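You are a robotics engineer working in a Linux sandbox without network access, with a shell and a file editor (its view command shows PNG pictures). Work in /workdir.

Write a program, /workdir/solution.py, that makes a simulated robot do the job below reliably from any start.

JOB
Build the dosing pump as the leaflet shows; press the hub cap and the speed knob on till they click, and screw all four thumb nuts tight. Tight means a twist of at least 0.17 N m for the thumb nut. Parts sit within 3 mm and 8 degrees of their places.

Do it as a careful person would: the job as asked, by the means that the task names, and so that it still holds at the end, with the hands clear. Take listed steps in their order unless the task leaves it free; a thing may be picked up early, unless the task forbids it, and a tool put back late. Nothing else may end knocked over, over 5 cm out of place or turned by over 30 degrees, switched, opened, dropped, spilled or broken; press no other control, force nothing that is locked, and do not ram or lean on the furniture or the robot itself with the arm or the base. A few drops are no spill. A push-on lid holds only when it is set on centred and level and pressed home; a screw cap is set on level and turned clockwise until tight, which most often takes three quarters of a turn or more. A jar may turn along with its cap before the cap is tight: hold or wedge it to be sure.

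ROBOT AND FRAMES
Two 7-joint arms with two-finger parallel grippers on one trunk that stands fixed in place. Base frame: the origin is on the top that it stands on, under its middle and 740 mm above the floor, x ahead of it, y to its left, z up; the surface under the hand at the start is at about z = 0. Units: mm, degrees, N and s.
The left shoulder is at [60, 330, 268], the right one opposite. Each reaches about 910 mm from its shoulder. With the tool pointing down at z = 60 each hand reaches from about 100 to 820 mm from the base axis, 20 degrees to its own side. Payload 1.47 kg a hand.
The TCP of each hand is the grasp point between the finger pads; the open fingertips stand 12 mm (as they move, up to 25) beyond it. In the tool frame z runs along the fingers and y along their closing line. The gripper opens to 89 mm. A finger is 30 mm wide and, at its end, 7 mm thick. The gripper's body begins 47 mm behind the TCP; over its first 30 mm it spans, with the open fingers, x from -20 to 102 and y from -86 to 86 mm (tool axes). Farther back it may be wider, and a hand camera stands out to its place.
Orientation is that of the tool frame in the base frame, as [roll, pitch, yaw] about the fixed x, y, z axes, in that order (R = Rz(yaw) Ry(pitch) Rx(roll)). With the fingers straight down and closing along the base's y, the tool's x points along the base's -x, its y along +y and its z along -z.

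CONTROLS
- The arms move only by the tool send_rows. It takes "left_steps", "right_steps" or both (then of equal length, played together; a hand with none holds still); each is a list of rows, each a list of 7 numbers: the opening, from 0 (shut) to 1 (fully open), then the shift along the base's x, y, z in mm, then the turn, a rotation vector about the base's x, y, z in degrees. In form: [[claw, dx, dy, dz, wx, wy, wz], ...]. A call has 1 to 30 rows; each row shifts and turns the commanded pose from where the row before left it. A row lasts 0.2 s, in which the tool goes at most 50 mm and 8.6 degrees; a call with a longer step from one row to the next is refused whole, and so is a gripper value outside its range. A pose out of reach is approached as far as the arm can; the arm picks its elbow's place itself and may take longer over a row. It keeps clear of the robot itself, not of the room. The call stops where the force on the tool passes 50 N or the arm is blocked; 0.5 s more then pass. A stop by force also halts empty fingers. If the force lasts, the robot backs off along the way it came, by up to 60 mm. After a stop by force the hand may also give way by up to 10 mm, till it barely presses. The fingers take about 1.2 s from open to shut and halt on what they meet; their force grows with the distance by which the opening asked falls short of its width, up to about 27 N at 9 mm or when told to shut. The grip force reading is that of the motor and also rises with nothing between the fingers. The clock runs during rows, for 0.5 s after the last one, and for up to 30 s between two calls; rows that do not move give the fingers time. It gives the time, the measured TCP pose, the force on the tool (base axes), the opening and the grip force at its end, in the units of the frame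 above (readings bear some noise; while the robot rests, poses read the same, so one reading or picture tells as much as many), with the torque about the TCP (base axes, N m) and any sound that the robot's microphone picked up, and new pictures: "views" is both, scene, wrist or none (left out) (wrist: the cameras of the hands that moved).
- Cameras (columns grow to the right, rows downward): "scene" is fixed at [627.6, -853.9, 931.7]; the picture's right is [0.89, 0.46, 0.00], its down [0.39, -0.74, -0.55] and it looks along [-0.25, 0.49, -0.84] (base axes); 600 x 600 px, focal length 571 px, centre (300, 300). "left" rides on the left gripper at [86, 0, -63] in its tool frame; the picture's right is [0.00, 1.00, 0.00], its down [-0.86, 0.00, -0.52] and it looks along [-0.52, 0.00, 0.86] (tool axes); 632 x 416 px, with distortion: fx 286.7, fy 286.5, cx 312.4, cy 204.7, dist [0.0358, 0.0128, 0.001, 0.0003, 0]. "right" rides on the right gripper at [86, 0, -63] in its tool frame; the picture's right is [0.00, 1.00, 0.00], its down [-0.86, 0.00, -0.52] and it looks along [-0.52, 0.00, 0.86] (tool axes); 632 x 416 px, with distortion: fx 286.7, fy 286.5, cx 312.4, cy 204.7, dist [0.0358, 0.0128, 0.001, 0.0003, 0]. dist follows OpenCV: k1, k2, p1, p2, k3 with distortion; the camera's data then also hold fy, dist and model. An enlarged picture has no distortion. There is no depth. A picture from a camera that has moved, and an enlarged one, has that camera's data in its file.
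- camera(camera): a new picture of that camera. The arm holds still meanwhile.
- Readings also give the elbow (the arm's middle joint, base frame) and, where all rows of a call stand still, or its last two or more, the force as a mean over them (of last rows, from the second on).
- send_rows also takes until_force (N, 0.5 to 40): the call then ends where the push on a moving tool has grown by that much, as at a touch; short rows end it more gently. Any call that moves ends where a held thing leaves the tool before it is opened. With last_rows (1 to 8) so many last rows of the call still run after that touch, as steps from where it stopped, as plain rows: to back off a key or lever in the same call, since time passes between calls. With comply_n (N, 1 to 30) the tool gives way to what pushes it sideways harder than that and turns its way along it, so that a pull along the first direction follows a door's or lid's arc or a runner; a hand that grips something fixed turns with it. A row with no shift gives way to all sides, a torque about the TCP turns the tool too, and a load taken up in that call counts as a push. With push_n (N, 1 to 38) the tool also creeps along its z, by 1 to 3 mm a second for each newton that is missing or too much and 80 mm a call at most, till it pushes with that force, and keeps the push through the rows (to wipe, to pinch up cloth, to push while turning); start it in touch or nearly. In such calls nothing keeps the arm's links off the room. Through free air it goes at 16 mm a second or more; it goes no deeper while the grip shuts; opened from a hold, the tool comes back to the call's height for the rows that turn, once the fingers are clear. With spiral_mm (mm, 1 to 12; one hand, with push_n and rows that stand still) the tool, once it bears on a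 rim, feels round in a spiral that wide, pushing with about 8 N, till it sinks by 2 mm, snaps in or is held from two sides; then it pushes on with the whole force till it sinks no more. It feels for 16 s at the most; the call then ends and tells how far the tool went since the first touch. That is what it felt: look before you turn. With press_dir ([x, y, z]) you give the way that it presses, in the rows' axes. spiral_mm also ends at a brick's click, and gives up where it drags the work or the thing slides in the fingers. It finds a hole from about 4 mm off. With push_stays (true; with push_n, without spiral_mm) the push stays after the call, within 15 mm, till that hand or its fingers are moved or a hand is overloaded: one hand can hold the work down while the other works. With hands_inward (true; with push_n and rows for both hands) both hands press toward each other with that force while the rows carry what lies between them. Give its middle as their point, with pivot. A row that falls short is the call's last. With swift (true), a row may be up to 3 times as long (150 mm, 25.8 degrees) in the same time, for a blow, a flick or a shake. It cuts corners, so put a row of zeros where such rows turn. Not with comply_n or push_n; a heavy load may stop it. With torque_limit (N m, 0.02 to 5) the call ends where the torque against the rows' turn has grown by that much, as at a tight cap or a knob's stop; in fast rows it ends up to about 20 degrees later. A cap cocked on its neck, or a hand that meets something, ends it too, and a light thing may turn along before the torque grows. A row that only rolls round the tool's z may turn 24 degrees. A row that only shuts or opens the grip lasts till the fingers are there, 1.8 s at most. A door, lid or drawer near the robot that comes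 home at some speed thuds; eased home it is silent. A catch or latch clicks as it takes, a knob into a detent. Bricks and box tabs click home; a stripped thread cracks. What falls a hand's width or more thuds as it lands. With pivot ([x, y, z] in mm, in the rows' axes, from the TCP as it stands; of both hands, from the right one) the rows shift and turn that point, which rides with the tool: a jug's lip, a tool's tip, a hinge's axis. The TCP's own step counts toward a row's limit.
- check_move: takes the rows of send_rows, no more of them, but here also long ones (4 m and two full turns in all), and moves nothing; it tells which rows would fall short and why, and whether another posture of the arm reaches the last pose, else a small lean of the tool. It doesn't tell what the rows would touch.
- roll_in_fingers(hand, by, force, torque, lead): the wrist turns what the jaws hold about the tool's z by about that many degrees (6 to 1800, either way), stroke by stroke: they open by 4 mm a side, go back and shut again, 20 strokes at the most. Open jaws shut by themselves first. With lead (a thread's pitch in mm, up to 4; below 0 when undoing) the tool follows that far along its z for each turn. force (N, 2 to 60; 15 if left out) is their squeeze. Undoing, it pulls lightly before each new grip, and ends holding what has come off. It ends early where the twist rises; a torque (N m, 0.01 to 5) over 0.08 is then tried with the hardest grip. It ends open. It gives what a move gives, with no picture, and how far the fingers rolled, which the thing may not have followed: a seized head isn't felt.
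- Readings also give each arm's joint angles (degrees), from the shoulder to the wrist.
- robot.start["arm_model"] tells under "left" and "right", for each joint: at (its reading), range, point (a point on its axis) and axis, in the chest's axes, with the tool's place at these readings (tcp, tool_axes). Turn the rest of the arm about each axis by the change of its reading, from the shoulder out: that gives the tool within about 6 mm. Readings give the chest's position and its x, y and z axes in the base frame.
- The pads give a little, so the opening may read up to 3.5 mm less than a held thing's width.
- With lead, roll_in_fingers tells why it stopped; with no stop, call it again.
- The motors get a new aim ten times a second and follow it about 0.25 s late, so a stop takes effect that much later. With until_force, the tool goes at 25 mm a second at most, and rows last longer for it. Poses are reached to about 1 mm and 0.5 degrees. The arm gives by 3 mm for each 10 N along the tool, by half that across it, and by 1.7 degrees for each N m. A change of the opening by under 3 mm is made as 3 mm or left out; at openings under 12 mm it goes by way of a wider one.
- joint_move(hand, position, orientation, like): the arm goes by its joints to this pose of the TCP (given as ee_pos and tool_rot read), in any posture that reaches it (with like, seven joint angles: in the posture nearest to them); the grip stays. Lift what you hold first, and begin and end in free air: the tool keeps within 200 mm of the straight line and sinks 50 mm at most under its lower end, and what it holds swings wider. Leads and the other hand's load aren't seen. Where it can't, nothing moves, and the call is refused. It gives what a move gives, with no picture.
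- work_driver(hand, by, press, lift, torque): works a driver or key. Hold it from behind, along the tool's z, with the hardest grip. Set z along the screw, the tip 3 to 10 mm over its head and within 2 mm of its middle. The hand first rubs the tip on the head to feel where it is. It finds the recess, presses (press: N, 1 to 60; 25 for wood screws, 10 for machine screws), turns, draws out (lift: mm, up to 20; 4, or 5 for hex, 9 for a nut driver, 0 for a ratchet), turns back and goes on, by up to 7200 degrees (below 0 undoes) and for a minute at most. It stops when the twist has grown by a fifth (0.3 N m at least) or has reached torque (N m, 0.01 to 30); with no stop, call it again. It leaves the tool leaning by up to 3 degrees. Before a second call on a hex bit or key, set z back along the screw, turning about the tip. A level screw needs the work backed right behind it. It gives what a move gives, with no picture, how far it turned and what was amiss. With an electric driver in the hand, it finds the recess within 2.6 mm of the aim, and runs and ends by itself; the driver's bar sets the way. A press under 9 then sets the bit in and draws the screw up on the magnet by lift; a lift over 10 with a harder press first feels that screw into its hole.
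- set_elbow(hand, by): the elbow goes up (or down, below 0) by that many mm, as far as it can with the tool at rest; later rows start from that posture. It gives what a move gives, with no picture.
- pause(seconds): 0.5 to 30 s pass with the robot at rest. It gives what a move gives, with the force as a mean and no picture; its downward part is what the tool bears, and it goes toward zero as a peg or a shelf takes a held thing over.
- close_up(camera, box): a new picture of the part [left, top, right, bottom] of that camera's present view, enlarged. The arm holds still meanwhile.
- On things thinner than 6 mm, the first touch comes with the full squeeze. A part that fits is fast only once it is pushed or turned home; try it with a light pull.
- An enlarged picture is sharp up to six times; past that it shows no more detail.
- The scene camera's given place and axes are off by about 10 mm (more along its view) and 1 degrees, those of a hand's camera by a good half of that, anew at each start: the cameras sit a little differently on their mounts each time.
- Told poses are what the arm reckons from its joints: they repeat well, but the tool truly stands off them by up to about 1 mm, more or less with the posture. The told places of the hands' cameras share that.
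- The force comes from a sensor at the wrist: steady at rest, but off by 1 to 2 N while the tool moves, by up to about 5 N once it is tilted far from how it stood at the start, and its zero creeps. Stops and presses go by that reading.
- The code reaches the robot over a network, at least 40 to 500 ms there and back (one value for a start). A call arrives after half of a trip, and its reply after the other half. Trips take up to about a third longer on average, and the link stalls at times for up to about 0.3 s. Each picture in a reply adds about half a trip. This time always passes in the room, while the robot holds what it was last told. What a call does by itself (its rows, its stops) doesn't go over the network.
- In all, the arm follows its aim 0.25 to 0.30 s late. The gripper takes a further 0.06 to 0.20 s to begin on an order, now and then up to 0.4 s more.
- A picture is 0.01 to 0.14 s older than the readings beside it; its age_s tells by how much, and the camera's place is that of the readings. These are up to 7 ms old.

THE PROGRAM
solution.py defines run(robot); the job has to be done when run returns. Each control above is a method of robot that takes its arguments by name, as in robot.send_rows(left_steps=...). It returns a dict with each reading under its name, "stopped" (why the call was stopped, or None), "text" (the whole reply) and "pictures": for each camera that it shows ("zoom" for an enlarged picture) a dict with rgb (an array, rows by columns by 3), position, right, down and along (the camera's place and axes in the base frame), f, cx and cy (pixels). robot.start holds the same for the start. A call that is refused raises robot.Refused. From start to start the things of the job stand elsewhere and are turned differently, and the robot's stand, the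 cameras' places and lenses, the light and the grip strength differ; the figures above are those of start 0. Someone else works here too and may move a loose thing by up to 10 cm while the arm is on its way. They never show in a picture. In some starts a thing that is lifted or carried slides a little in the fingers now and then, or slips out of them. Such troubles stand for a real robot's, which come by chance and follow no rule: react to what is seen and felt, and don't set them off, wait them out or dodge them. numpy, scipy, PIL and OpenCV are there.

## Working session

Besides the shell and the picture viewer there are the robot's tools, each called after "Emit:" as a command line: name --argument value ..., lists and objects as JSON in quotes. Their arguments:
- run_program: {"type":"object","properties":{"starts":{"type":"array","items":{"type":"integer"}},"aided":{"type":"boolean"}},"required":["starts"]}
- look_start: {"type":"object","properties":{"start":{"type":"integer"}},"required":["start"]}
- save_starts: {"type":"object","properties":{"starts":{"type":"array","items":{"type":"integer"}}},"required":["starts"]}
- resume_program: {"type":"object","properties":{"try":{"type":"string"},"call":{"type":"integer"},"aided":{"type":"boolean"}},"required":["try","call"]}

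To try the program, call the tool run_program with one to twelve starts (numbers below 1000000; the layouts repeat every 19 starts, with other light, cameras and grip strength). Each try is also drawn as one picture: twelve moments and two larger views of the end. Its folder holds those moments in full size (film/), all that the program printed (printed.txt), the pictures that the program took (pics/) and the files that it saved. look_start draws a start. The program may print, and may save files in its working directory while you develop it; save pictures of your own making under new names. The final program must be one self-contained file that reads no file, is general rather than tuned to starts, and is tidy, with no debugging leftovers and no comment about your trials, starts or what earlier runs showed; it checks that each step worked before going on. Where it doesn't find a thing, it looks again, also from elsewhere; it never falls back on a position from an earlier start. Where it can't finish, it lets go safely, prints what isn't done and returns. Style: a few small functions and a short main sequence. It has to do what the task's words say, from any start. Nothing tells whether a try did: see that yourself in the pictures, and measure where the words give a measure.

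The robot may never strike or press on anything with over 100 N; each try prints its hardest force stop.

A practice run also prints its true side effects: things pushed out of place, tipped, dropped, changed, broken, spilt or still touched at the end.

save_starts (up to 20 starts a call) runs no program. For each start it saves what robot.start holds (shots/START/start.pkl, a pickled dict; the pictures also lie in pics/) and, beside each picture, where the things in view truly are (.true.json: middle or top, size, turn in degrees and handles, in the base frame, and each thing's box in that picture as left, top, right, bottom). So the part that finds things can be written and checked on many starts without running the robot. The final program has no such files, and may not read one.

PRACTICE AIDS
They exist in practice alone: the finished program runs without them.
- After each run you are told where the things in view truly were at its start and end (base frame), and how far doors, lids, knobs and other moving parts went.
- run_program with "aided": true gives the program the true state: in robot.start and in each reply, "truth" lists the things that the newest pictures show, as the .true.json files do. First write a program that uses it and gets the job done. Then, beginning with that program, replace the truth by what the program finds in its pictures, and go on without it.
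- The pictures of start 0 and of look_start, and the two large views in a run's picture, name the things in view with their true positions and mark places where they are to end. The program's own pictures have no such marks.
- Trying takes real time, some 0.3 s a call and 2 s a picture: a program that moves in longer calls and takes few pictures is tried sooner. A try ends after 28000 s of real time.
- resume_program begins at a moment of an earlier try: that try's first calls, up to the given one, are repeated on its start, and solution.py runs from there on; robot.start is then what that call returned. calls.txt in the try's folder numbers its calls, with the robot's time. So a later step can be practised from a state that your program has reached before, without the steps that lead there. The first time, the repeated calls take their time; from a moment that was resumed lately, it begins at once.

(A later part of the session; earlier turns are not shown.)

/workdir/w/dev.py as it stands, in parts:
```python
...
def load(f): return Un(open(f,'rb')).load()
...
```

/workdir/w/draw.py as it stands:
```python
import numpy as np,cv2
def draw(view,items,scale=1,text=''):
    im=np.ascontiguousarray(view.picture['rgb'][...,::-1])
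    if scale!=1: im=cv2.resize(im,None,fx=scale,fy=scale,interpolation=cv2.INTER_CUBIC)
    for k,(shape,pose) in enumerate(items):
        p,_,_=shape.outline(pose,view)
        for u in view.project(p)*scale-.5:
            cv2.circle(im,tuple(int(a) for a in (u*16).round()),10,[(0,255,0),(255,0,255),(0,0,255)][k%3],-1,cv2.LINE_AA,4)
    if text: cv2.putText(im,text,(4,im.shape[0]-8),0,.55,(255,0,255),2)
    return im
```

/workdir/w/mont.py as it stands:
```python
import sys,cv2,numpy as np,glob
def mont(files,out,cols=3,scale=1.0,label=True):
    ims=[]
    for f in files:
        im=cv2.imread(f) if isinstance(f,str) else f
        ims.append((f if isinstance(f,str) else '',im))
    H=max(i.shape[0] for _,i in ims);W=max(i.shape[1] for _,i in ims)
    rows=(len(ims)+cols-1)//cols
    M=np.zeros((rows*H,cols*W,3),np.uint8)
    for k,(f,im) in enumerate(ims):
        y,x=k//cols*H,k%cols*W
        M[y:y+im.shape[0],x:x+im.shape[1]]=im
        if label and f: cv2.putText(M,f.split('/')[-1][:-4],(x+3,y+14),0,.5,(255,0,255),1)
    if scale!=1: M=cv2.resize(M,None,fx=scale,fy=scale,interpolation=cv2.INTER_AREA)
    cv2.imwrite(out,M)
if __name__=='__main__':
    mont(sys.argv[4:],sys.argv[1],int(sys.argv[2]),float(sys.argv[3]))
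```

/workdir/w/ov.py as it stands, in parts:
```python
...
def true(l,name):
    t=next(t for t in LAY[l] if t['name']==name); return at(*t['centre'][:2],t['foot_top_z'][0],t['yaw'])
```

```bash
cd /workdir; cat w/full.py; cat w/dev.py; cat w/lg.sh; ls runs/056_start264 | head -30; grep -n "level\|mount" runs/056_start*/log.txt | head -40
```

```text
import sys
quick='quick' in sys.argv; measure='measure' in sys.argv
open('/workdir/solution.py','w').write(f'''import sys; sys.path.insert(0,'/workdir/w')
from dev import *
def run(robot):
    robot=setup(robot); S.limit=3500; S.maxshort=1500
    if {quick}:
        for st in P.STEPS:
            if st.fasten is P.screw: st.fasten=None
    m=P.mount; t=P.take_stock
    def mount(b,st):
        i=P.STEPS.index(st); log('=== STEP',i,st.kind.name); m(b,st); checkpoint(b,i+1); S.done=i
    def stock(b): S.b=b; t(b); checkpoint(b,'stock')
    P.mount=mount; P.take_stock=stock; S.done=-1
    def main():
        P.run(robot)
        if {measure} and S.done==18:
            b=S.b; h=b.hand
            for st in P.STEPS[14:18]:
                h.feel(P.hover(b,b.pump[st],6,25),5,6); h.grip(0); out=[]; y0=P.heading(h.pose[:,0])
                for k in range(14):
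                    r=robot.send_rows(right_steps=[[0,0,0,0,0,0,-1.2]]); h.read(r); tq=r['right_wrist_torque'][2]
                    out.append((round(P.wrap(y0-P.heading(h.pose[:,0])),1),tq))
                    if abs(tq-0)>.21: break
                log('TWIST',out); h.aim=h.pose; h.grip(31); h.lift(60)
            h.unwind()
    guarded(main)
''')
"""Development wrapper: logs, annotated pictures, checkpoints."""
import sys,os,time,pickle,traceback,importlib
sys.path.insert(0,'/workdir/w')
import numpy as np,cv2
import pump as P
from draw import draw
np.set_printoptions(suppress=True,precision=2,linewidth=220)
NAMES={id(v):k for k,v in vars(P).items() if isinstance(v,(P.Shape,P.Kind))}
GLOB={k:v for k,v in vars(P).items() if isinstance(v,(P.Shape,P.Kind))}
for i,st in enumerate(getattr(P,'STEPS',[])):
    GLOB[f'step{i}']=st; NAMES[id(st)]=f'step{i}'
    if id(st.guide) not in NAMES: GLOB[f'guide{i}']=st.guide; NAMES[id(st.guide)]=f'guide{i}'
for w in range(0,91): GLOB[f'fingers{w}']=None
class S: mute=False; limit=2500; shorts=0; maxshort=700; calls=0; t0=time.time(); robot=None; n=0; depth=0; truth=None; simt=0; fing={}
def log(*a): print(f'[{S.calls:4d} {S.simt:5.0f}s {time.time()-S.t0:4.0f}r]',*a,file=S.out,flush=True)
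def ps(p):
    return f'({p[0,3]:.1f},{p[1,3]:.1f},{p[2,3]:.1f} y{P.heading(p[:,0]):.1f} l{P.lean(p):.1f})'
def ts(p):
    r,h,roll=P.wrist(p); tilt=np.degrees(np.arctan2(p[2,0],-p[2,2]))
    return f'({p[0,3]:.1f},{p[1,3]:.1f},{p[2,3]:.1f} roll{roll:.0f} tilt{tilt:.1f} wr{r:.0f})'
class Spy:
    def __init__(s,r): s._r=r; s.start=r.start; s.Refused=r.Refused
    def __getattr__(s,n):
        f=getattr(s._r,n)
        def g(**k):
            S.calls+=1
            if S.calls>S.limit or S.shorts>S.maxshort: raise KeyboardInterrupt('budget')
            try: r=f(**k)
            except Exception as e: log('REFUSED',n,e); raise
            S.simt=r.get('time',S.simt)
            pass
            if r.get('truth'): S.truth=r['truth']
            S.joints=r.get('right_joint angles',getattr(S,'joints',0))
            opts={a:b for a,b in k.items() if not a.endswith('_steps')}
            if n=='check_move':
                if 'short' in r['text']: S.shorts+=1; log('  check:',r['text'][r['text'].find('(row'):][:170].replace('\n',' '))
            elif n not in('camera','close_up'):
                known=('time','left_','right_','chest')
                extra=' | '.join(l for l in r['text'].split('\n') if l.strip() and not l.strip().startswith(known) and 'joints allow' not in l).replace('right hand out of reach, approached as far as the arm can','OOR')
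                rows=k.get('right_steps',[])
                if opts or r['stopped'] or extra not in getattr(S,'plain',()) or S.verbose:
                    extra=extra.replace('(right hand): the force on the tool changed by as much as was asked; the commanded pose now lies on the row\'s line, as far along as the tool got','TOUCH')
                    log(f'  {n} n={len(rows)}',opts,np.array(r['right_ee_pos']),'w',r['right_width'],'F',np.array(r['right_ft_force']),'T',np.array(r['right_wrist_torque']),*(['J',np.array(r['right_joint angles']).round()] if S.verbose or n!='send_rows' else []),extra[:700])
                if not opts and not r['stopped'] and not hasattr(S,'plain'): S.plain=(extra,'')
            return r
        return g
def wrap(owner,name,after=None,before=None):
    f=getattr(owner,name,None)
    if f is None: return
    def g(*a,**k):
        if before: before(*a,**k)
        S.depth+=name in('refine','locate')
        try: r=f(*a,**k)
        finally: S.depth-=name in('refine','locate')
        if after: after(r,*a,**k)
        return r
    setattr(owner,name,g)
def save_fit(shape,start,fit,view):
    S.n+=1; nm=NAMES.get(id(shape),'?')
    d=P.apply(fit.pose,shape.middle)-P.apply(start,shape.middle)
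    log(f'  fit#{S.n} {nm} {ps(fit.pose)} d={d} t={P.turn_between(start,fit.pose)} share={fit.share:.2f} spread={fit.spread:.2f} len={fit.length:.0f}')
    if S.pics:
        cv2.imwrite(f'fit{S.n:03d}.jpg',draw(view,[(shape,fit.pose)],1,f'{S.n} {nm} {fit.share:.2f}'))
def on_refine(fit,shape,pose,views,*a,**k):
    if S.depth==0 and len(views)<4 and not S.mute: save_fit(shape,pose,fit,views[-1])
    if S.mute and (S.last is None or fit.merit>S.last[2].merit): S.last=(shape,pose,fit,views[-1])
def on_locate(fit,shape,guesses,view,*a,**k):
    if S.depth==0: save_fit(shape,guesses[0],fit,view)
class Pk(pickle.Pickler):
    def persistent_id(s,o):
        if isinstance(o,Spy): return 'robot'
        if id(o) in NAMES: return NAMES[id(o)]
        if id(o) in S.fing: return S.fing[id(o)]
class Un(pickle.Unpickler):
    def persistent_load(s,i): return S.robot if i=='robot' else P.fingers(int(i[7:])) if i.startswith('fingers') else GLOB[i]
def dump(o,f):
    P.View.__getstate__=lambda v:{**v.__dict__,'blurred':{}}
    Pk(open(f,'wb')).dump(o)
def load(f): return Un(open(f,'rb')).load()
def checkpoint(bench,name):
    views=bench.views
    if name!='stock': bench.views=[]
    dump((bench,S.calls,S.n),f'cp_{name}.pkl'); bench.views=views; log('CHECKPOINT',name,'call',S.calls)
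def setup(robot,verbose=False,pics=True,keep=True):
    S.out=open('log.txt','w'); S.real=sys.stdout; sys.stdout=S.out; S.robot=Spy(robot); S.verbose=verbose; S.pics=pics; S.t0=time.time()
    wrap(P,'refine',on_refine); wrap(P,'locate',on_locate)
    wrap(P,'fingers',lambda r,w:S.fing.__setitem__(id(r),f'fingers{w}'))
    def on_look(v,*a,**k):
        if keep: dump((v,a[0].pose,a[0].width),f'view{S.calls:04d}.pkl')
    wrap(P.Hand,'look',on_look)
    wrap(P.Bench,'travel',lambda r,b,g:log('  travel ->',ts(b.hand.pose),np.round(S.joints)))
    wrap(P,'examine',lambda r,b,k,s:log('examine',k.name,s,'->',r and (r.kind.name,r.middle,ps(r.pose))))
    wrap(P,'calibrate',lambda r,b:log('calibrated',b.hand.mount[:3,3],P.turn_between(np.eye(4),b.hand.mount),'motor',ps(b.pump[None].pose),'centre',P.apply(b.pump[None].pose,(30,0,69))))
    wrap(P,'find_large',lambda r,sh,*a,**k:log('large',NAMES[id(sh)],ps(r)))
    wrap(P,'direct_plan',lambda r,b,t,s:log('direct',t.kind.name,ps(t.pose),r and ('pick',ts(t.pose@P.at(yaw=r[1])@r[0].pose),'turn',r[2])))
    wrap(P,'righting_plan',lambda r,b,t:log('righting',t.kind.name,ps(t.pose),r and ('pick',ts(t.pose@r.pose),'w',round(r.width,1),'tipping',round(r.tipping),'cost',round(r.cost,1))))
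    wrap(P,'take',lambda r,b,t,g:log('taken w',b.hand.width,'hold',b.hold[:3,3],'nominal',P.inv(g.pose)[:3,3]))
    wrap(P,'see_hold',lambda r,b:(setattr(S,'mute',False),S.last and save_fit(*S.last)),lambda b:(setattr(S,'mute',True),setattr(S,'last',None)))
    wrap(P,'see_hold',lambda r,b:log('hold',b.hold[:3,3],'axis',b.hold[:3,2]*57.3,'w',b.hand.width))
    wrap(P,'aim',lambda r,b,s,t:(log('aim',ts(r)),setattr(S,'goal',r)))
    wrap(P.Hand,'feel',lambda r,h,g,*a,**k:log('  feel left',round(r,1),'off goal',(h.pose-getattr(S,'goal',g))[:3,3] if P.norm((h.pose-getattr(S,'goal',g))[:2,3])<10 else (h.pose-g)[:3,3],P.turn_between(g,h.pose)))
    wrap(P,'note',lambda r,b,k,p:log('noted',k.name,ps(r.pose)))
    wrap(P,'find_leaflet',lambda r,*a:log('leaflet',ps(r)))
    return S.robot
def guarded(f):
    try: f()
    except BaseException: traceback.print_exc(file=S.out); log('CRASH'); print('CRASH',traceback.format_exc()[-400:],file=S.real)
    log('END'); sys.stdout=S.real; print(''.join(l for l in open('log.txt') if l.startswith(('Trying','Stopped','The pump','Looking')) or 'leant' in l)[-1200:])
#!/bin/bash
# usage: lg.sh run from-pattern to-pattern
awk "/$2/{f=1} f{print} f&&/$3/{if(n++>=${4:-0})exit}" runs/$1/log.txt | sed "s/np.float64//g; s/{'hand': 'right', 'position'.*}//; s/send_rows //; s/'until_force'/uf/; s/ T \[[^]]*\]//; s/no clear posture.*//; s/ \+[0-9]*r\]/]/" | cut -c1-${W:-190}
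calls.txt
cp_stock.pkl
film
film.png
fit001.jpg
fit002.jpg
fit003.jpg
fit004.jpg
fit005.jpg
fit006.jpg
fit007.jpg
fit008.jpg
fit009.jpg
fit010.jpg
fit011.jpg
fit012.jpg
fit013.jpg
fit014.jpg
fit015.jpg
fit016.jpg
fit017.jpg
fit018.jpg
fit019.jpg
fit020.jpg
fit021.jpg
fit022.jpg
fit023.jpg
fit024.jpg
fit025.jpg
fit026.jpg
runs/056_start251/log.txt:914:[ 909  1908s 3259r]   send_rows n=14 {'torque_limit': 0.12} [ 180.8 -347.7  158.7] w 23.2 F [-0.8 -1.5  0.4] T [ 0.22 -0.05 -0.16] stopped in row 12 (right hand): the torque grew by the amount asked; the commanded pose is now the measured one
```

```bash
cd /workdir; grep -h -B0 "calibrated" runs/05*_start*/log.txt runs/04*_start*/log.txt | cut -c20-160 | sort -u | head -60; echo; W=200 w/lg.sh 056_start264 "large" "calibrated"
```

```text
 calibrated [ 0.94 -1.78  9.23] [-0.28  0.97 -0.19] motor (310.9,-283.4,-0.1 y-44.6 l0.0) centre [ 332.24 -304.43   68.95]
 calibrated [ 1.01  0.81 12.25] [ 0.29 -0.39  0.38] motor (311.5,-282.7,0.3 y-45.1 l0.0) centre [ 332.66 -303.93   69.33]
 calibrated [ 1.29 -3.54  4.15] [-0.26  0.08  0.36] motor (237.3,-357.2,-0.4 y35.0 l0.0) centre [ 261.84 -339.99   68.59]
 calibrated [ 1.4   0.93 -8.84] [-0.59 -0.21  0.26] motor (237.1,-357.8,-0.6 y34.9 l0.0) centre [ 261.67 -340.64   68.42]
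 calibrated [ 1.56 -3.54  4.22] [-0.25 -0.01  0.44] motor (237.2,-357.2,-0.4 y34.9 l0.0) centre [ 261.8  -340.01   68.57]
 calibrated [ 2.2   0.21 -1.64] [ 0.44 -0.11  0.12] motor (301.7,-289.3,0.1 y-48.7 l0.0) centre [ 321.52 -311.81   69.14]
 calibrated [ 3.08 -2.14 -5.57] [-0.66 -0.63  0.15] motor (245.9,-415.3,0.2 y23.8 l0.0) centre [ 273.33 -403.14   69.17]
 calibrated [ 4.25  2.62 12.97] [ 0.19 -0.2   0.24] motor (353.6,-292.8,0.1 y-122.7 l0.0) centre [ 337.38 -318.07   69.13]
 calibrated [ 4.9   1.53 -8.33] [ 0.1   0.35 -0.42] motor (300.5,-287.6,1.1 y-48.0 l0.0) centre [ 320.56 -309.93   70.13]
 calibrated [ 5.09 -4.29 -2.26] [-0.4  -0.4  -0.25] motor (300.2,-273.9,0.1 y-44.6 l0.0) centre [ 321.51 -294.98   69.05]
 calibrated [ 5.22  1.5  -8.05] [ 0.09  0.25 -0.29] motor (300.5,-287.6,0.9 y-48.2 l0.0) centre [ 320.5  -310.     69.89]
 calibrated [ 7.45 -0.22  7.35] [-0.04 -0.05 -0.12] motor (287.8,-380.5,0.4 y46.9 l0.0) centre [ 308.3  -358.6    69.42]
 calibrated [ 7.87  1.71 -4.22] [ 0.01  0.18 -0.2 ] motor (328.1,-342.3,0.3 y80.8 l0.0) centre [ 332.9  -312.67   69.27]
 calibrated [ 8.23 -0.71 -4.8 ] [0.13 0.22 0.2 ] motor (302.0,-374.8,-0.1 y-133.6 l0.0) centre [ 281.34 -396.51   68.92]
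 calibrated [-0.28  1.09  4.44] [ 0.38 -0.18  0.39] motor (235.7,-356.9,1.1 y34.6 l0.0) centre [ 260.39 -339.85   70.15]
 calibrated [-1.22  5.01 -7.16] [ 0.18 -0.06 -0.  ] motor (310.9,-282.3,1.1 y-44.9 l0.0) centre [ 332.12 -303.47   70.06]
 calibrated [-1.43  2.17 -2.57] [ 0.62 -0.39 -0.34] motor (344.1,-256.2,0.3 y-70.3 l0.0) centre [ 354.17 -284.42   69.32]
 calibrated [-2.21 -1.16  5.45] [ 0.43 -0.1  -0.19] motor (298.8,-382.6,0.5 y128.3 l0.0) centre [ 280.2  -359.06   69.46]
 calibrated [-3.18 -3.09  2.25] [-0.15  0.24  0.24] motor (235.3,-357.3,0.4 y34.5 l0.0) centre [ 260.05 -340.27   69.35]
 calibrated [-4.2   3.61 -1.82] [-0.18 -0.01 -0.39] motor (344.1,-256.2,0.7 y-70.8 l0.0) centre [ 353.91 -284.52   69.75]
 calibrated [-4.49  1.96  6.84] [ 0.54  0.68 -0.06] motor (319.0,-285.6,2.5 y-43.1 l0.0) centre [ 340.89 -306.06   71.5 ]
 calibrated [-4.64 -6.86 -2.87] [-0.07  0.2  -0.4 ] motor (307.4,-297.0,0.6 y14.9 l0.0) centre [ 336.45 -289.33   69.56]
 calibrated [-4.76 -1.96  3.81] [ 0.28 -0.69 -0.59] motor (301.3,-374.8,0.8 y-134.0 l0.0) centre [ 280.46 -396.39   69.84]
 calibrated [-5.2  -1.83 -7.4 ] [ 0.28  0.27 -0.22] motor (310.6,-282.7,0.4 y-44.6 l0.0) centre [ 331.94 -303.79   69.38]
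 calibrated [-5.29 -5.92  2.84] [-0.4  -0.54  0.55] motor (409.7,-318.0,0.3 y139.2 l0.0) centre [ 387.02 -298.44   69.3 ]
 calibrated [-5.52 -1.54  0.09] [ 0.74 -0.04  0.56] motor (311.3,-282.1,-0.0 y-45.0 l0.0) centre [ 332.52 -303.29   68.96]
 calibrated [-6.15 -1.23 10.65] [ 0.61 -0.45 -0.45] motor (307.6,-296.7,0.5 y15.2 l0.0) centre [ 336.52 -288.83   69.47]
 calibrated [0.5  0.29 7.27] [ 0.29 -0.07  0.1 ] motor (298.5,-383.4,0.6 y128.4 l0.0) centre [ 279.87 -359.87   69.56]
 calibrated [0.57 1.64 4.91] [ 0.25 -0.56  0.01] motor (410.7,-318.3,0.2 y139.5 l0.0) centre [ 387.88 -298.81   69.19]
 calibrated [5.66 2.12 4.04] [-0.12  0.69  0.67] motor (245.6,-415.0,0.4 y23.4 l0.0) centre [ 273.14 -403.09   69.41]

[  24    26s] large MOTOR (317.0,-288.8,0.0 y-43.1 l0.0)
[  27    37s]   travel -> (336.7,-308.0,269.9 roll90 tilt-0.2 wr279) [ -9. -41.  10. 144.   7.  76.  82.]
[  31    42s]   set_elbow n=0 {'hand': 'right', 'by': 200} [ 275.1 -217.2  230.4] w 88.8 F [ 0.1  0.  -0.1] J [ 52. -38.   9. 155. -31.  82. 123.] OOR: row 1
[  31    42s]   travel -> (275.1,-217.2,230.4 roll56 tilt40.0 wr291) [ 52. -38.   9. 155. -31.  82. 123.]
[  35    47s]   set_elbow n=0 {'hand': 'right', 'by': 200} [ 394.6 -302.2  260. ] w 88.8 F [-0.2 -0.3  0. ] J [ 14. -10.  -9. 121.  -1.  89.   1.] OOR: row 1
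[  35    47s]   travel -> (394.6,-302.2,260.0 roll180 tilt-19.9 wr438) [ 14. -10.  -9. 121.  -1.  89.   1.]
[  39    53s]   set_elbow n=0 {'hand': 'right', 'by': 200} [ 311.6 -360.   259.9] w 88.8 F [ 0.2  0.3 -0.1] J [-16. -50.  -6. 153.  16.  75. -89.] OOR: row 1
[  39    53s]   travel -> (311.6,-360.0,259.9 roll275 tilt20.1 wr240) [-16. -50.  -6. 153.  16.  75. -89.]
[  42    55s]   travel -> (336.9,-307.2,269.7 roll270 tilt-0.1 wr278) [ -5. -40.   8. 144.   5.  76. -95.]
[  43    55s]   fit#1 LANDMARKS (318.5,-287.0,7.9 y-43.6 l0.8) d=[ 0.93  0.37 27.78] t=[ 0.74 -0.25 -0.52] share=0.79 spread=0.78 len=446
[  43    55s]   fit#2 LANDMARKS (314.7,-286.6,7.9 y-43.6 l0.6) d=[-1.29  1.92 27.61] t=[ 0.07  0.64 -0.47] share=0.77 spread=0.76 len=434
[  43    55s]   fit#3 LANDMARKS (323.0,-285.3,7.3 y-43.8 l1.1) d=[ 7.16  2.01 26.77] t=[ 0.74  0.82 -0.7 ] share=0.81 spread=0.81 len=453
[  43    55s]   fit#4 LANDMARKS (320.6,-285.4,9.3 y-43.4 l0.4) d=[ 4.18  3.42 29.14] t=[-0.06  0.38 -0.26] share=0.80 spread=0.80 len=428
[  43    55s]   fit#5 LANDMARKS (319.4,-282.9,8.1 y-43.5 l0.8) d=[ 3.4   6.5  28.06] t=[-0.42  0.63 -0.42] share=0.75 spread=0.74 len=431
[  43    55s]   fit#6 LANDMARKS (319.0,-284.9,2.2 y-43.2 l0.3) d=[0.36 0.36 2.61] t=[ 0.14  0.23 -0.1 ] share=0.79 spread=0.78 len=446
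[  43    55s]   fit#7 LANDMARKS (316.5,-288.1,1.4 y-43.6 l1.1) d=[-1.17 -1.4   1.83] t=[-0.74  0.87 -0.5 ] share=0.77 spread=0.76 len=434
[  43    55s]   fit#8 LANDMARKS (318.8,-284.7,2.8 y-43.2 l0.5) d=[0.21 0.15 3.07] t=[ 0.41  0.25 -0.11] share=0.81 spread=0.80 len=453
[  43    55s]   fit#9 LANDMARKS (320.0,-285.3,2.8 y-43.2 l0.5) d=[0.19 0.04 3.37] t=[ 0.14 -0.44 -0.05] share=0.80 spread=0.80 len=428
[  43    55s]   fit#10 LANDMARKS (318.6,-285.2,2.6 y-43.1 l0.2) d=[-0.13  0.05  3.02] t=[0.16 0.13 0.01] share=0.75 spread=0.74 len=431
[  43    55s]   fit#11 LANDMARKS (319.0,-284.9,2.2 y-43.2 l0.3) d=[ 0.36  0.35 -0.39] t=[ 0.14  0.24 -0.1 ] share=0.79 spread=0.78 len=446
[  43    55s]   fit#12 LANDMARKS (316.4,-288.1,1.4 y-43.6 l1.2) d=[-1.17 -1.39 -1.17] t=[-0.74  0.88 -0.5 ] share=0.77 spread=0.76 len=434
[  43    55s]   fit#13 LANDMARKS (318.8,-284.7,2.8 y-43.2 l0.5) d=[0.21 0.15 0.07] t=[ 0.41  0.25 -0.11] share=0.81 spread=0.80 len=453
[  43    55s]   fit#14 LANDMARKS (320.0,-285.3,2.8 y-43.2 l0.5) d=[0.18 0.04 0.38] t=[ 0.14 -0.44 -0.05] share=0.80 spread=0.80 len=428
[  43    55s]   fit#15 LANDMARKS (318.6,-285.2,2.6 y-43.1 l0.2) d=[-0.13  0.05  0.03] t=[0.16 0.12 0.01] share=0.75 spread=0.74 len=431
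[  43    55s] calibrated [-4.49  1.96  6.84] [ 0.54  0.68 -0.06] motor (319.0,-285.6,2.5 y-43.1 l0.0) centre [ 340.89 -306.06   71.5 ]
```

```bash
cd /workdir; python3 w/mont.py /tmp/m.jpg 3 0.8 runs/056_start264/fit01[1-5].jpg; ls runs/056_start264/view*.pkl | head -20; cat runs/056_start264/printed.txt | tail -5; ls runs/056_start264 | grep -v "fit\|view"
```

```text
runs/056_start264/view0005.pkl
runs/056_start264/view0008.pkl
runs/056_start264/view0011.pkl
runs/056_start264/view0014.pkl
runs/056_start264/view0018.pkl
runs/056_start264/view0021.pkl
runs/056_start264/view0024.pkl
runs/056_start264/view0028.pkl
runs/056_start264/view0032.pkl
runs/056_start264/view0036.pkl
runs/056_start264/view0040.pkl
runs/056_start264/view0043.pkl
runs/056_start264/view0046.pkl
runs/056_start264/view0049.pkl
runs/056_start264/view0053.pkl
runs/056_start264/view0056.pkl
runs/056_start264/view0059.pkl
runs/056_start264/view0062.pkl
runs/056_start264/view0065.pkl
runs/056_start264/view0068.pkl
Trying again, since the thrust washer was not gripped.
Trying again, since the thrust washer was not gripped.
Trying again, since the thrust washer was not gripped.
Stopped, since the thrust washer was not gripped. Not done: thrust washer, drive disc, roller pin, roller pin, roller pin, roller, roller, roller, keeper disc, hub cap, track housing, inlet fitting, outlet fitting, cover, thumb nut, thumb nut, thumb nut, thumb nut, speed knob

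calls.txt
cp_stock.pkl
film
film.png
log.txt
pics
printed.txt
solution.py
```

View /tmp/m.jpg

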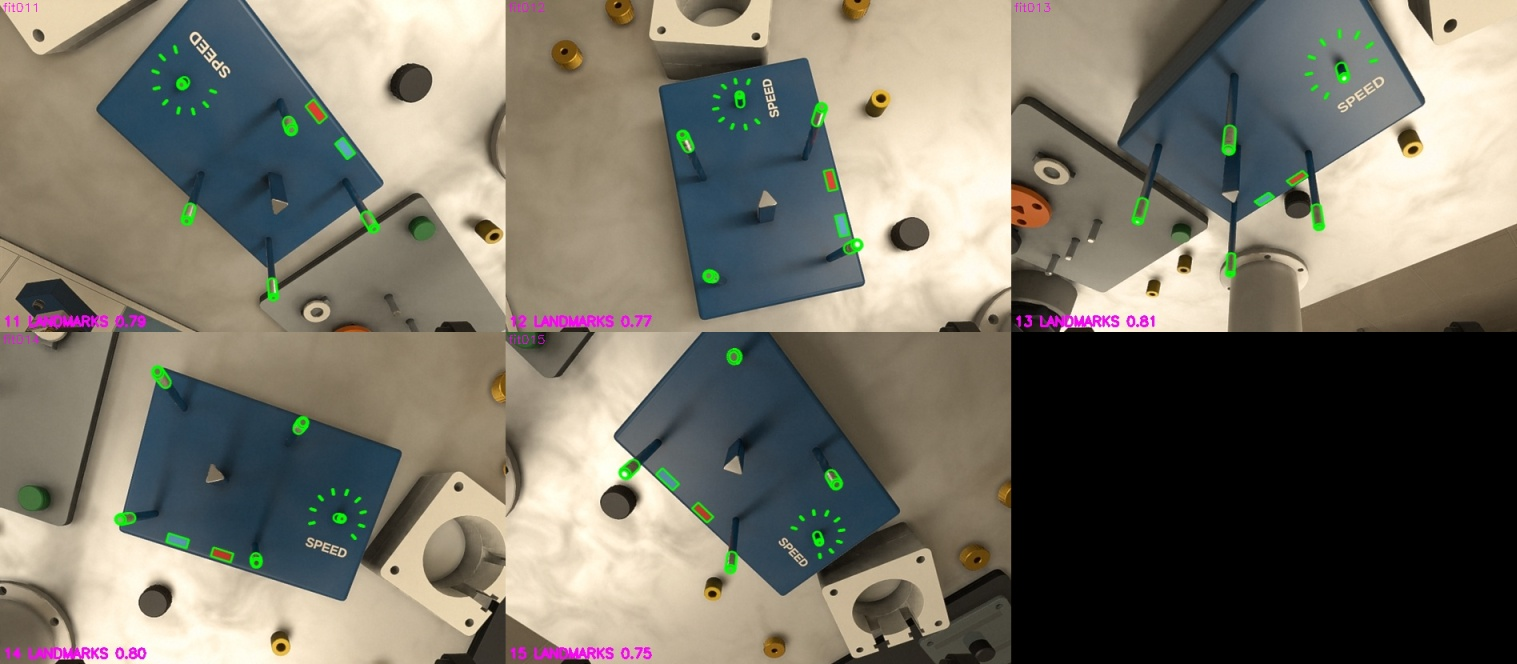

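```bash
cd /workdir; for d in runs/056_start* runs/043_start*; do echo "== $d $(grep calibrated $d/log.txt | sed 's/.*motor//; s/centre.*//' | tail -1)"; grep -n "'until_force': \(14\|21\|28\|35\)" $d/log.txt 2>/dev/null | sed "s/np.float64//g; s/send_rows //; s/'until_force'/uf/; s/ T \[[^]]*\]//" | cut -c1-220 | sed 's/stopped in row.*TOUCH//'; done 2>&1 | head -80
```

```text
== runs/056_start249  (301.3,-374.8,0.8 y-134.0 l0.0) 
441:[ 420   706s 1361r]   n=25 {uf: 14} [ 301.5 -375.2  140.3] w 0.0 F [-0.9  0.2  1.6] heard: snap | 
692:[ 740  1801s 3215r]   n=24 {uf: 14} [ 236.4 -442.8  106.4] w 0.0 F [0.  0.4 1.1] 
694:[ 741  1804s 3222r]   n=20 {uf: 21} [ 236.7 -443.   105.3] w 0.0 F [ 0.2  0.2 -0.1] heard: snap | 
== runs/056_start251  (235.7,-356.9,1.1 y34.6 l0.0) 
733:[ 630  1117s 2022r]   n=24 {uf: 14} [ 236.4 -357.1  139.7] w 0.0 F [-1.  -0.8  1. ] heard: snap | 
988:[1046  2270s 3779r]   n=24 {uf: 14} [ 313.3 -303.7  106.1] w 0.0 F [-1.2 -1.8  0.5] 
990:[1047  2273s 3785r]   n=19 {uf: 21} [ 313.5 -303.8  105.4] w 0.0 F [-0.9 -1.6 -1. ] heard: snap | 
== runs/056_start254  (410.7,-318.3,0.2 y139.5 l0.0) 
435:[ 406   745s 1382r]   n=24 {uf: 14} [ 411.  -318.2  141. ] w 0.0 F [-0.8  0.   1.5] heard: snap | 
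927:[ 969  2004s 3288r]   n=24 {uf: 14} [ 339.3 -257.   107.1] w 0.0 F [-0.3  0.5  1.5] 
929:[ 970  2007s 3296r]   n=21 {uf: 21} [ 339.2 -257.1  106. ] w 0.0 F [-0.9  0.4  1.7] heard: snap | 
== runs/056_start256  (245.6,-415.0,0.4 y23.4 l0.0) 
427:[ 409   678s 1375r]   n=25 {uf: 14} [ 246.3 -415.2  140.2] w 0.0 F [-0.5  1.4  2.2] head pan, tilt: [-28.8, 56.4] | heard: snap | 
866:[ 942  2151s 3490r]   n=25 {uf: 14} [ 332.3 -377.5  106.5] w 0.0 F [0.2 0.1 3.2] head pan, tilt: [-28.8, 56.4] | 
868:[ 943  2154s 3503r]   n=21 {uf: 21} [ 331.6 -377.6  105.4] w 0.0 F [ 0.  -0.5  3.3] head pan, tilt: [-28.8, 56.4] | heard: snap | 
== runs/056_start257  (310.9,-282.3,1.1 y-44.9 l0.0) 
458:[ 434   708s 1341r]   n=24 {uf: 14} [ 311.2 -281.6  140.5] w 0.0 F [-0.3  0.5  0.4] heard: snap | 
916:[ 944  1762s 2981r]   n=24 {uf: 14} [ 377.  -348.9  106.7] w 0.0 F [-1.  -0.3  1.7] 
918:[ 945  1765s 2988r]   n=20 {uf: 21} [ 376.7 -348.8  105.5] w 0.0 F [-0.6 -0.4 -0.2] heard: snap | 
== runs/056_start258  (310.6,-282.7,0.4 y-44.6 l0.0) 
473:[ 427   889s 1515r]   n=24 {uf: 14} [ 311.2 -282.4  140.5] w 0.0 F [-0.5  0.4  0.2] head pan, tilt: [-18.5, 53.8] | heard: snap | 
806:[ 838  2342s 3360r]   n=24 {uf: 14} [ 375.8 -349.7  106.4] w 0.0 F [-1.2  0.6  2.2] head pan, tilt: [-18.5, 53.8] | 
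808:[ 839  2345s 3368r]   n=20 {uf: 21} [ 375.2 -349.3  105.2] w 0.0 F [-1.2  1.   1.5] head pan, tilt: [-18.5, 53.8] | heard: snap | 
== runs/056_start259  (298.5,-383.4,0.6 y128.4 l0.0) 
698:[ 660  1251s 1869r]   n=24 {uf: 14} [ 298.4 -383.8  141.4] w 0.0 F [-2.2 -0.2  0.8] 
955:[ 984  2401s 3432r]   n=24 {uf: 14} [ 241.  -309.2  106.5] w 0.0 F [-0.9  0.3  1.4] 
957:[ 985  2404s 3439r]   n=20 {uf: 21} [ 241.3 -309.6  105.5] w 0.0 F [-0.5  0.3  1. ] heard: snap | 
== runs/056_start260  (300.2,-273.9,0.1 y-44.6 l0.0) 
1054:[ 752  1581s 2596r]   n=24 {uf: 14} [ 300.1 -273.4  140.3] w 0.0 F [-0.4  0.8  1.9] heard: snap | 
1541:[1293  2640s 4118r]   n=24 {uf: 14} [ 366.8 -339.3  106.5] w 0.0 F [-0.5  0.8  2.4] 
1543:[1294  2642s 4125r]   n=20 {uf: 21} [ 366.8 -339.1  105.8] w 0.0 F [0.  0.8 0.8] heard: snap | 
== runs/056_start261  (301.7,-289.3,0.1 y-48.7 l0.0) 
466:[ 457   709s 1444r]   n=24 {uf: 14} [ 302.3 -289.2  140.3] w 0.0 F [-0.4  0.2  2. ] head pan, tilt: [-28.5, 59.5] | heard: snap | 
713:[ 779  1744s 2951r]   n=25 {uf: 14} [ 364.  -359.4  106.6] w 0.0 F [-0.1 -0.2  1.5] head pan, tilt: [-28.5, 59.5] | 
715:[ 780  1746s 2958r]   n=21 {uf: 21} [ 363.9 -359.2  105.5] w 0.0 F [ 0.5 -0.3  0.2] head pan, tilt: [-28.5, 59.5] | heard: snap | 
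== runs/056_start262  (344.1,-256.2,0.7 y-70.8 l0.0) 
420:[ 384   686s 1370r]   n=24 {uf: 14} [ 344.2 -255.7  140.3] w 0.0 F [-0.2 -0.2  2.1] heard: snap | 
688:[ 716  1820s 3113r]   n=24 {uf: 14} [ 376.4 -344.5  106.6] w 0.0 F [-0.2 -0.3  2.1] 
690:[ 717  1822s 3122r]   n=20 {uf: 21} [ 375.8 -344.6  105.5] w 0.0 F [-0.7  0.   2.1] heard: snap | 
== runs/056_start264  (319.0,-285.6,2.5 y-43.1 l0.0) 
== runs/056_start265  (307.4,-297.0,0.6 y14.9 l0.0) 
491:[ 480   817s 1478r]   n=25 {uf: 14} [ 308.8 -297.5  140.4] w 0.0 F [0.3 0.3 0.5] heard: snap | 
710:[ 760  1811s 2995r]   n=24 {uf: 14} [ 398.6 -272.9  106.6] w 0.0 F [-0.6  0.7  2.1] 
712:[ 761  1813s 3002r]   n=20 {uf: 21} [ 398.5 -272.9  105.5] w 0.0 F [-0.1  1.   0.6] heard: snap | 
grep: runs/043_start209/log.txt: No such file or directory
== runs/043_start209 
grep: runs/043_start210/log.txt: No such file or directory
== runs/043_start210 
grep: runs/043_start212/log.txt: No such file or directory
== runs/043_start212 
grep: runs/043_start213/log.txt: No such file or directory
== runs/043_start213 
grep: runs/043_start214/log.txt: No such file or directory
== runs/043_start214 
grep: runs/043_start215/log.txt: No such file or directory
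== runs/043_start215 
grep: runs/043_start217/log.txt: No such file or directory
== runs/043_start217 
grep: runs/043_start218/log.txt: No such file or directory
== runs/043_start218 
```

```bash
cd /workdir; python3 - <<'E'
import json,glob
zs={}
for f in sorted(glob.glob('shots/*/pics/*scene.true.json')+glob.glob('shots/*/*scene.true.json')):
    t=json.load(open(f))
    items=t if isinstance(t,list) else t.get('things',t)
    for it in items:
        if 'motor' in str(it.get('name','')):
            print(f,it); break
    
E
```

```text
shots/0/pics/000_scene.true.json {'name': 'pump motor', 'centre': [307.0, -331.0, 69.0], 'size': [190.0, 125.0, 138.0], 'yaw': -59.0, 'tilt': 0, 'foot_top_z': [0.0, 138.0], 'box': [251, 224, 323, 345]}
shots/1/pics/000_scene.true.json {'name': 'pump motor', 'centre': [333.0, -313.0, 69.0], 'size': [190.0, 125.0, 138.0], 'yaw': 81.0, 'tilt': 0, 'foot_top_z': [0.0, 138.0], 'box': [213, 249, 303, 370]}
shots/10/pics/000_scene.true.json {'name': 'pump motor', 'centre': [332.0, -304.0, 69.0], 'size': [190.0, 125.0, 138.0], 'yaw': -45.0, 'tilt': 0, 'foot_top_z': [0.0, 138.0], 'box': [268, 305, 311, 369]}
shots/11/pics/000_scene.true.json {'name': 'pump motor', 'centre': [332.0, -304.0, 69.0], 'size': [190.0, 125.0, 138.0], 'yaw': -45.0, 'tilt': 0, 'foot_top_z': [0.0, 138.0], 'box': [293, 188, 365, 307]}
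shots/12/pics/000_scene.true.json {'name': 'pump motor', 'centre': [280.0, -359.0, 69.0], 'size': [190.0, 125.0, 138.0], 'yaw': 128.0, 'tilt': 0, 'foot_top_z': [0.0, 138.0], 'box': [245, 273, 367, 381]}
shots/13/pics/000_scene.true.json {'name': 'pump motor', 'centre': [322.0, -295.0, 69.0], 'size': [190.0, 125.0, 138.0], 'yaw': -45.0, 'tilt': 0, 'foot_top_z': [0.0, 138.0], 'box': [289, 273, 342, 336]}
shots/14/pics/000_scene.true.json {'name': 'pump motor', 'centre': [322.0, -311.0, 69.0], 'size': [190.0, 125.0, 138.0], 'yaw': -49.0, 'tilt': 0, 'foot_top_z': [0.0, 138.0], 'box': [288, 248, 350, 320]}
shots/15/pics/000_scene.true.json {'name': 'pump motor', 'centre': [354.0, -285.0, 69.0], 'size': [190.0, 125.0, 138.0], 'yaw': -70.0, 'tilt': 0, 'foot_top_z': [0.0, 138.0], 'box': [305, 183, 372, 296]}
shots/16/pics/000_scene.true.json {'name': 'pump motor', 'centre': [308.0, -358.0, 69.0], 'size': [190.0, 125.0, 138.0], 'yaw': 47.0, 'tilt': 0, 'foot_top_z': [0.0, 138.0], 'box': [297, 299, 406, 367]}
shots/17/pics/000_scene.true.json {'name': 'pump motor', 'centre': [342.0, -306.0, 69.0], 'size': [190.0, 125.0, 138.0], 'yaw': -44.0, 'tilt': 0, 'foot_top_z': [0.0, 138.0], 'box': [178, 298, 292, 382]}
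shots/18/pics/000_scene.true.json {'name': 'pump motor', 'centre': [337.0, -289.0, 69.0], 'size': [190.0, 125.0, 138.0], 'yaw': 15.0, 'tilt': 0, 'foot_top_z': [0.0, 138.0], 'box': [173, 154, 317, 284]}
shots/2/pics/000_scene.true.json {'name': 'pump motor', 'centre': [280.0, -396.0, 69.0], 'size': [190.0, 125.0, 138.0], 'yaw': -134.0, 'tilt': 0, 'foot_top_z': [0.0, 138.0], 'box': [286, 254, 372, 361]}
shots/3/pics/000_scene.true.json {'name': 'pump motor', 'centre': [337.0, -318.0, 69.0], 'size': [190.0, 125.0, 138.0], 'yaw': -123.0, 'tilt': 0, 'foot_top_z': [0.0, 138.0], 'box': [223, 240, 343, 347]}
shots/4/pics/000_scene.true.json {'name': 'pump motor', 'centre': [261.0, -340.0, 69.0], 'size': [190.0, 125.0, 138.0], 'yaw': 35.0, 'tilt': 0, 'foot_top_z': [0.0, 138.0], 'box': [239, 299, 358, 411]}
shots/5/pics/000_scene.true.json {'name': 'pump motor', 'centre': [500.0, -261.0, 69.0], 'size': [190.0, 125.0, 138.0], 'yaw': -57.0, 'tilt': 0, 'foot_top_z': [0.0, 138.0], 'box': [341, 238, 446, 345]}
shots/58/pics/000_scene.true.json {'name': 'pump motor', 'centre': [333.0, -313.0, 69.0], 'size': [190.0, 125.0, 138.0], 'yaw': 81.0, 'tilt': 0, 'foot_top_z': [0.0, 138.0], 'box': [225, 219, 275, 334]}
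shots/6/pics/000_scene.true.json {'name': 'pump motor', 'centre': [332.0, -304.0, 69.0], 'size': [190.0, 125.0, 138.0], 'yaw': -45.0, 'tilt': 0, 'foot_top_z': [0.0, 138.0], 'box': [226, 247, 347, 366]}
shots/62/pics/000_scene.true.json {'name': 'pump motor', 'centre': [500.0, -261.0, 69.0], 'size': [190.0, 125.0, 138.0], 'yaw': -57.0, 'tilt': 0, 'foot_top_z': [0.0, 138.0], 'box': [367, 210, 473, 350]}
shots/67/pics/000_scene.true.json {'name': 'pump motor', 'centre': [332.0, -304.0, 69.0], 'size': [190.0, 125.0, 138.0], 'yaw': -45.0, 'tilt': 0, 'foot_top_z': [0.0, 138.0], 'box': [245, 291, 334, 373]}
shots/7/pics/000_scene.true.json {'name': 'pump motor', 'centre': [387.0, -298.0, 69.0], 'size': [190.0, 125.0, 138.0], 'yaw': 139.0, 'tilt': 0, 'foot_top_z': [0.0, 138.0], 'box': [222, 245, 368, 392]}
shots/75/pics/000_scene.true.json {'name': 'pump motor', 'centre': [337.0, -289.0, 69.0], 'size': [190.0, 125.0, 138.0], 'yaw': 15.0, 'tilt': 0, 'foot_top_z': [0.0, 138.0], 'box': [152, 266, 299, 395]}
shots/8/pics/000_scene.true.json {'name': 'pump motor', 'centre': [307.0, -453.0, 69.0], 'size': [190.0, 125.0, 138.0], 'yaw': -138.0, 'tilt': 0, 'foot_top_z': [0.0, 138.0], 'box': [205, 304, 325, 428]}
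shots/9/pics/000_scene.true.json {'name': 'pump motor', 'centre': [274.0, -403.0, 69.0], 'size': [190.0, 125.0, 138.0], 'yaw': 23.0, 'tilt': 0, 'foot_top_z': [0.0, 138.0], 'box': [323, 289, 399, 386]}
```

```bash
cd /workdir; W=260 w/lg.sh 056_start259 "STEP 9" "STEP 10" | tail -45; grep -h "heard" runs/056_start*/log.txt | sed 's/.*heard/heard/' | cut -c1-60 | sort | uniq -c
```

```text
[ 630  1209s] === STEP 9 hub cap
[ 633  1212s] direct hub cap (533.5,-404.1,0.6 y-0.2 l0.0) ('pick', '(533.5,-404.1,29.7 roll234 tilt-0.0 wr479)', 'turn', 60)
[ 636  1217s]   travel -> (534.7,-404.6,89.4 roll233 tilt-0.0 wr481) [  3.  14. -12. 125.   5.  42. -57.]
[ 637  1217s]   fit#269 CAP (533.4,-404.1,0.6 y-135.2 l0.0) d=[-0.03  0.06  0.  ] t=[ 0.    0.   -0.01] share=0.92 spread=0.90 len=163
[ 639  1222s]   n=12 {uf: 6} [ 532.4 -404.1   29.4] w 27.6 F [-1.2 -0.2 -0.8] 
[ 639  1222s]   feel left 1.1 off goal [-1.03 -0.04 -0.26] [ 0.14 -0.    0.09]
[ 641  1226s] taken w 21.6 hold [ 0.54  0.   29.2 ] nominal [ 0.    0.   29.06]
[ 643  1230s]   travel -> (297.4,-383.0,186.3 roll201 tilt0.2 wr242) [ -6. -47.  -6. 162.  -5.  65. -16.]
[ 644  1230s]   fit#270 LANDMARKS (298.4,-383.4,0.5 y128.4 l0.0) d=[-0.15  0.08  0.09] t=[0.   0.   0.01] share=0.71 spread=0.70 len=410
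[ 645  1230s]   fit#271 SHAFT (298.5,-383.4,0.4 y128.5 l0.0) d=[ 0.14  0.04 -0.03] t=[0.   0.   0.12] share=0.58 spread=0.55 len=89
[ 646  1230s]   fit#272 CAP (298.8,-383.5,156.8 y-171.7 l0.1) d=[ 0.75 -0.68 -0.3 ] t=[ 0.01  0.22 -0.  ] share=0.71 spread=0.68 len=123
[ 646  1230s] hold [ 1.17  0.78 29.5 ] axis [  0.22   0.04 -57.3 ] w 21.6
[ 646  1230s] aim (297.1,-382.8,132.9 roll201 tilt0.2 wr242)
[ 648  1236s]   n=9 {uf: 6} [ 297.4 -383.   138.1] w 21.6 F [-1.1 -0.3 -0.6] 
[ 648  1236s]   feel left 0.5 off goal [ 0.27 -0.2   5.18] [ 0.13  0.03 -0.17]
[ 649  1238s]   n=4 {uf: 6} [ 297.7 -383.2  134.5] w 21.6 F [-1.6  0.   0.3] stopped in row 4 TOUCH
[ 649  1238s]   feel left 3.6 off goal [ 0.57 -0.4   1.58] [-0.    0.01 -0.13]
[ 650  1239s]   n=2 {} [ 297.8 -383.2  134.5] w 27.6 F [-1.4 -0.3 -0.9] heard: snap
[ 652  1241s]   fit#273 CAP (298.6,-384.0,104.6 y128.4 l0.2) d=[ 0.22 -0.53  0.12] t=[-0.14  0.18  0.04] share=0.81 spread=0.80 len=163
[ 656  1245s]   travel -> (297.6,-383.7,171.4 roll178 tilt-0.0 wr244) [-11. -45.  -2. 163.  -1.  62.   3.]
[ 657  1245s]   fit#274 LANDMARKS (298.2,-383.4,0.3 y128.4 l0.0) d=[-0.17  0.06 -0.11] t=[0.   0.   0.05] share=0.72 spread=0.71 len=382
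[ 658  1245s]   fit#275 CAP (298.4,-383.6,104.5 y128.5 l0.2) d=[0.01 0.27 0.01] t=[ 0. -0. -0.] share=0.86 spread=0.84 len=126
[ 660  1251s]   n=24 {uf: 14} [ 298.4 -383.8  141.4] w 0.0 F [-2.2 -0.2  0.8] stopped in row 11 TOUCH
[ 660  1251s]   feel left 19.5 off goal [ 1.27 -1.    8.48] [ 0.   -0.    0.15]
[ 661  1252s] CHECKPOINT 10 call 661
[ 661  1252s] === STEP 10 track housing
      1 heard: snap
      6 heard: snap | stopped in row 10 TOUCH
      3 heard: snap | stopped in row 11 TOUCH
      3 heard: snap | stopped in row 12 TOUCH
      3 heard: snap | stopped in row 13 TOUCH
      2 heard: snap | stopped in row 14 TOUCH
      1 heard: snap | stopped in row 16 TOUCH
      3 heard: snap | stopped in row 9 TOUCH
      1 heard: thud | stopped in row 2 (right hand): the held thing 
      1 heard: thud | stopped in row 21 (right hand): the held thing
```

```bash
cd /workdir; grep -n "heard" runs/056_start*/log.txt | grep -v "until_force': \(14\|21\)" | sed "s/np.float64//g; s/ T \[[^]]*\]//" | cut -c1-230 | head -50
```

```text
runs/056_start256/log.txt:531:[ 527   916s 1724r]   send_rows n=2 {} [ 448.3 -610.4  339.9] w 0.0 F [0.1 0.9 0. ] head pan, tilt: [-28.8, 56.4] | heard: thud | stopped in row 2 (right hand): the held thing left the tool; the comma
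runs/056_start259/log.txt:271:[ 227   446s  959r]   send_rows n=25 {} [ 294.8 -275.9  219.8] w 0.0 F [ 0.   0.1 -0.4] heard: thud | stopped in row 21 (right hand): the held thing left the tool; the commanded pose is now the measur
runs/056_start259/log.txt:693:[ 650  1239s 1860r]   send_rows n=2 {} [ 297.8 -383.2  134.5] w 27.6 F [-1.4 -0.3 -0.9] heard: snap
```

```bash
cd /workdir; for d in runs/056_start*; do echo "$d"; grep "fit#1[1-5] " $d/log.txt | sed 's/.*d=/   d=/; s/share.*//' | tr '\n' ' '; echo; done
```

```text
runs/056_start249
   d=0.76 len=447    d=0.80 len=438    d=0.76 len=445    d=0.77 len=400    d=0.80 len=417 
runs/056_start251
   d=0.73 len=438    d=0.79 len=441    d=0.78 len=452    d=0.78 len=427    d=0.80 len=443 
runs/056_start254
   d=0.68 len=434    d=0.69 len=438    d=0.70 len=450    d=0.69 len=427    d=0.74 len=442 
runs/056_start256
   d=0.72 len=433    d=0.77 len=446    d=0.76 len=450    d=0.75 len=427    d=0.76 len=447 
runs/056_start257
   d=0.76 len=444    d=0.74 len=431    d=0.76 len=454    d=0.75 len=427    d=0.74 len=431 
runs/056_start258
   d=0.74 len=446    d=0.71 len=431    d=0.73 len=453    d=0.73 len=425    d=0.73 len=431 
runs/056_start259
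   d=0.69 len=436    d=0.71 len=442    d=0.71 len=448    d=0.72 len=427    d=0.73 len=443 
runs/056_start260
   d=0.69 len=446    d=0.68 len=432    d=0.71 len=453    d=0.69 len=425    d=0.69 len=434 
runs/056_start261
   d=0.75 len=445    d=0.72 len=433    d=0.75 len=454    d=0.75 len=427    d=0.72 len=431 
runs/056_start262
   d=0.74 len=428    d=0.66 len=432    d=0.73 len=454    d=0.75 len=428    d=0.68 len=432 
runs/056_start264
   d=0.78 len=446    d=0.76 len=434    d=0.80 len=453    d=0.80 len=428    d=0.74 len=431 
runs/056_start265
   d=0.77 len=447    d=0.75 len=436    d=0.78 len=425    d=0.75 len=425    d=0.79 len=444 
```

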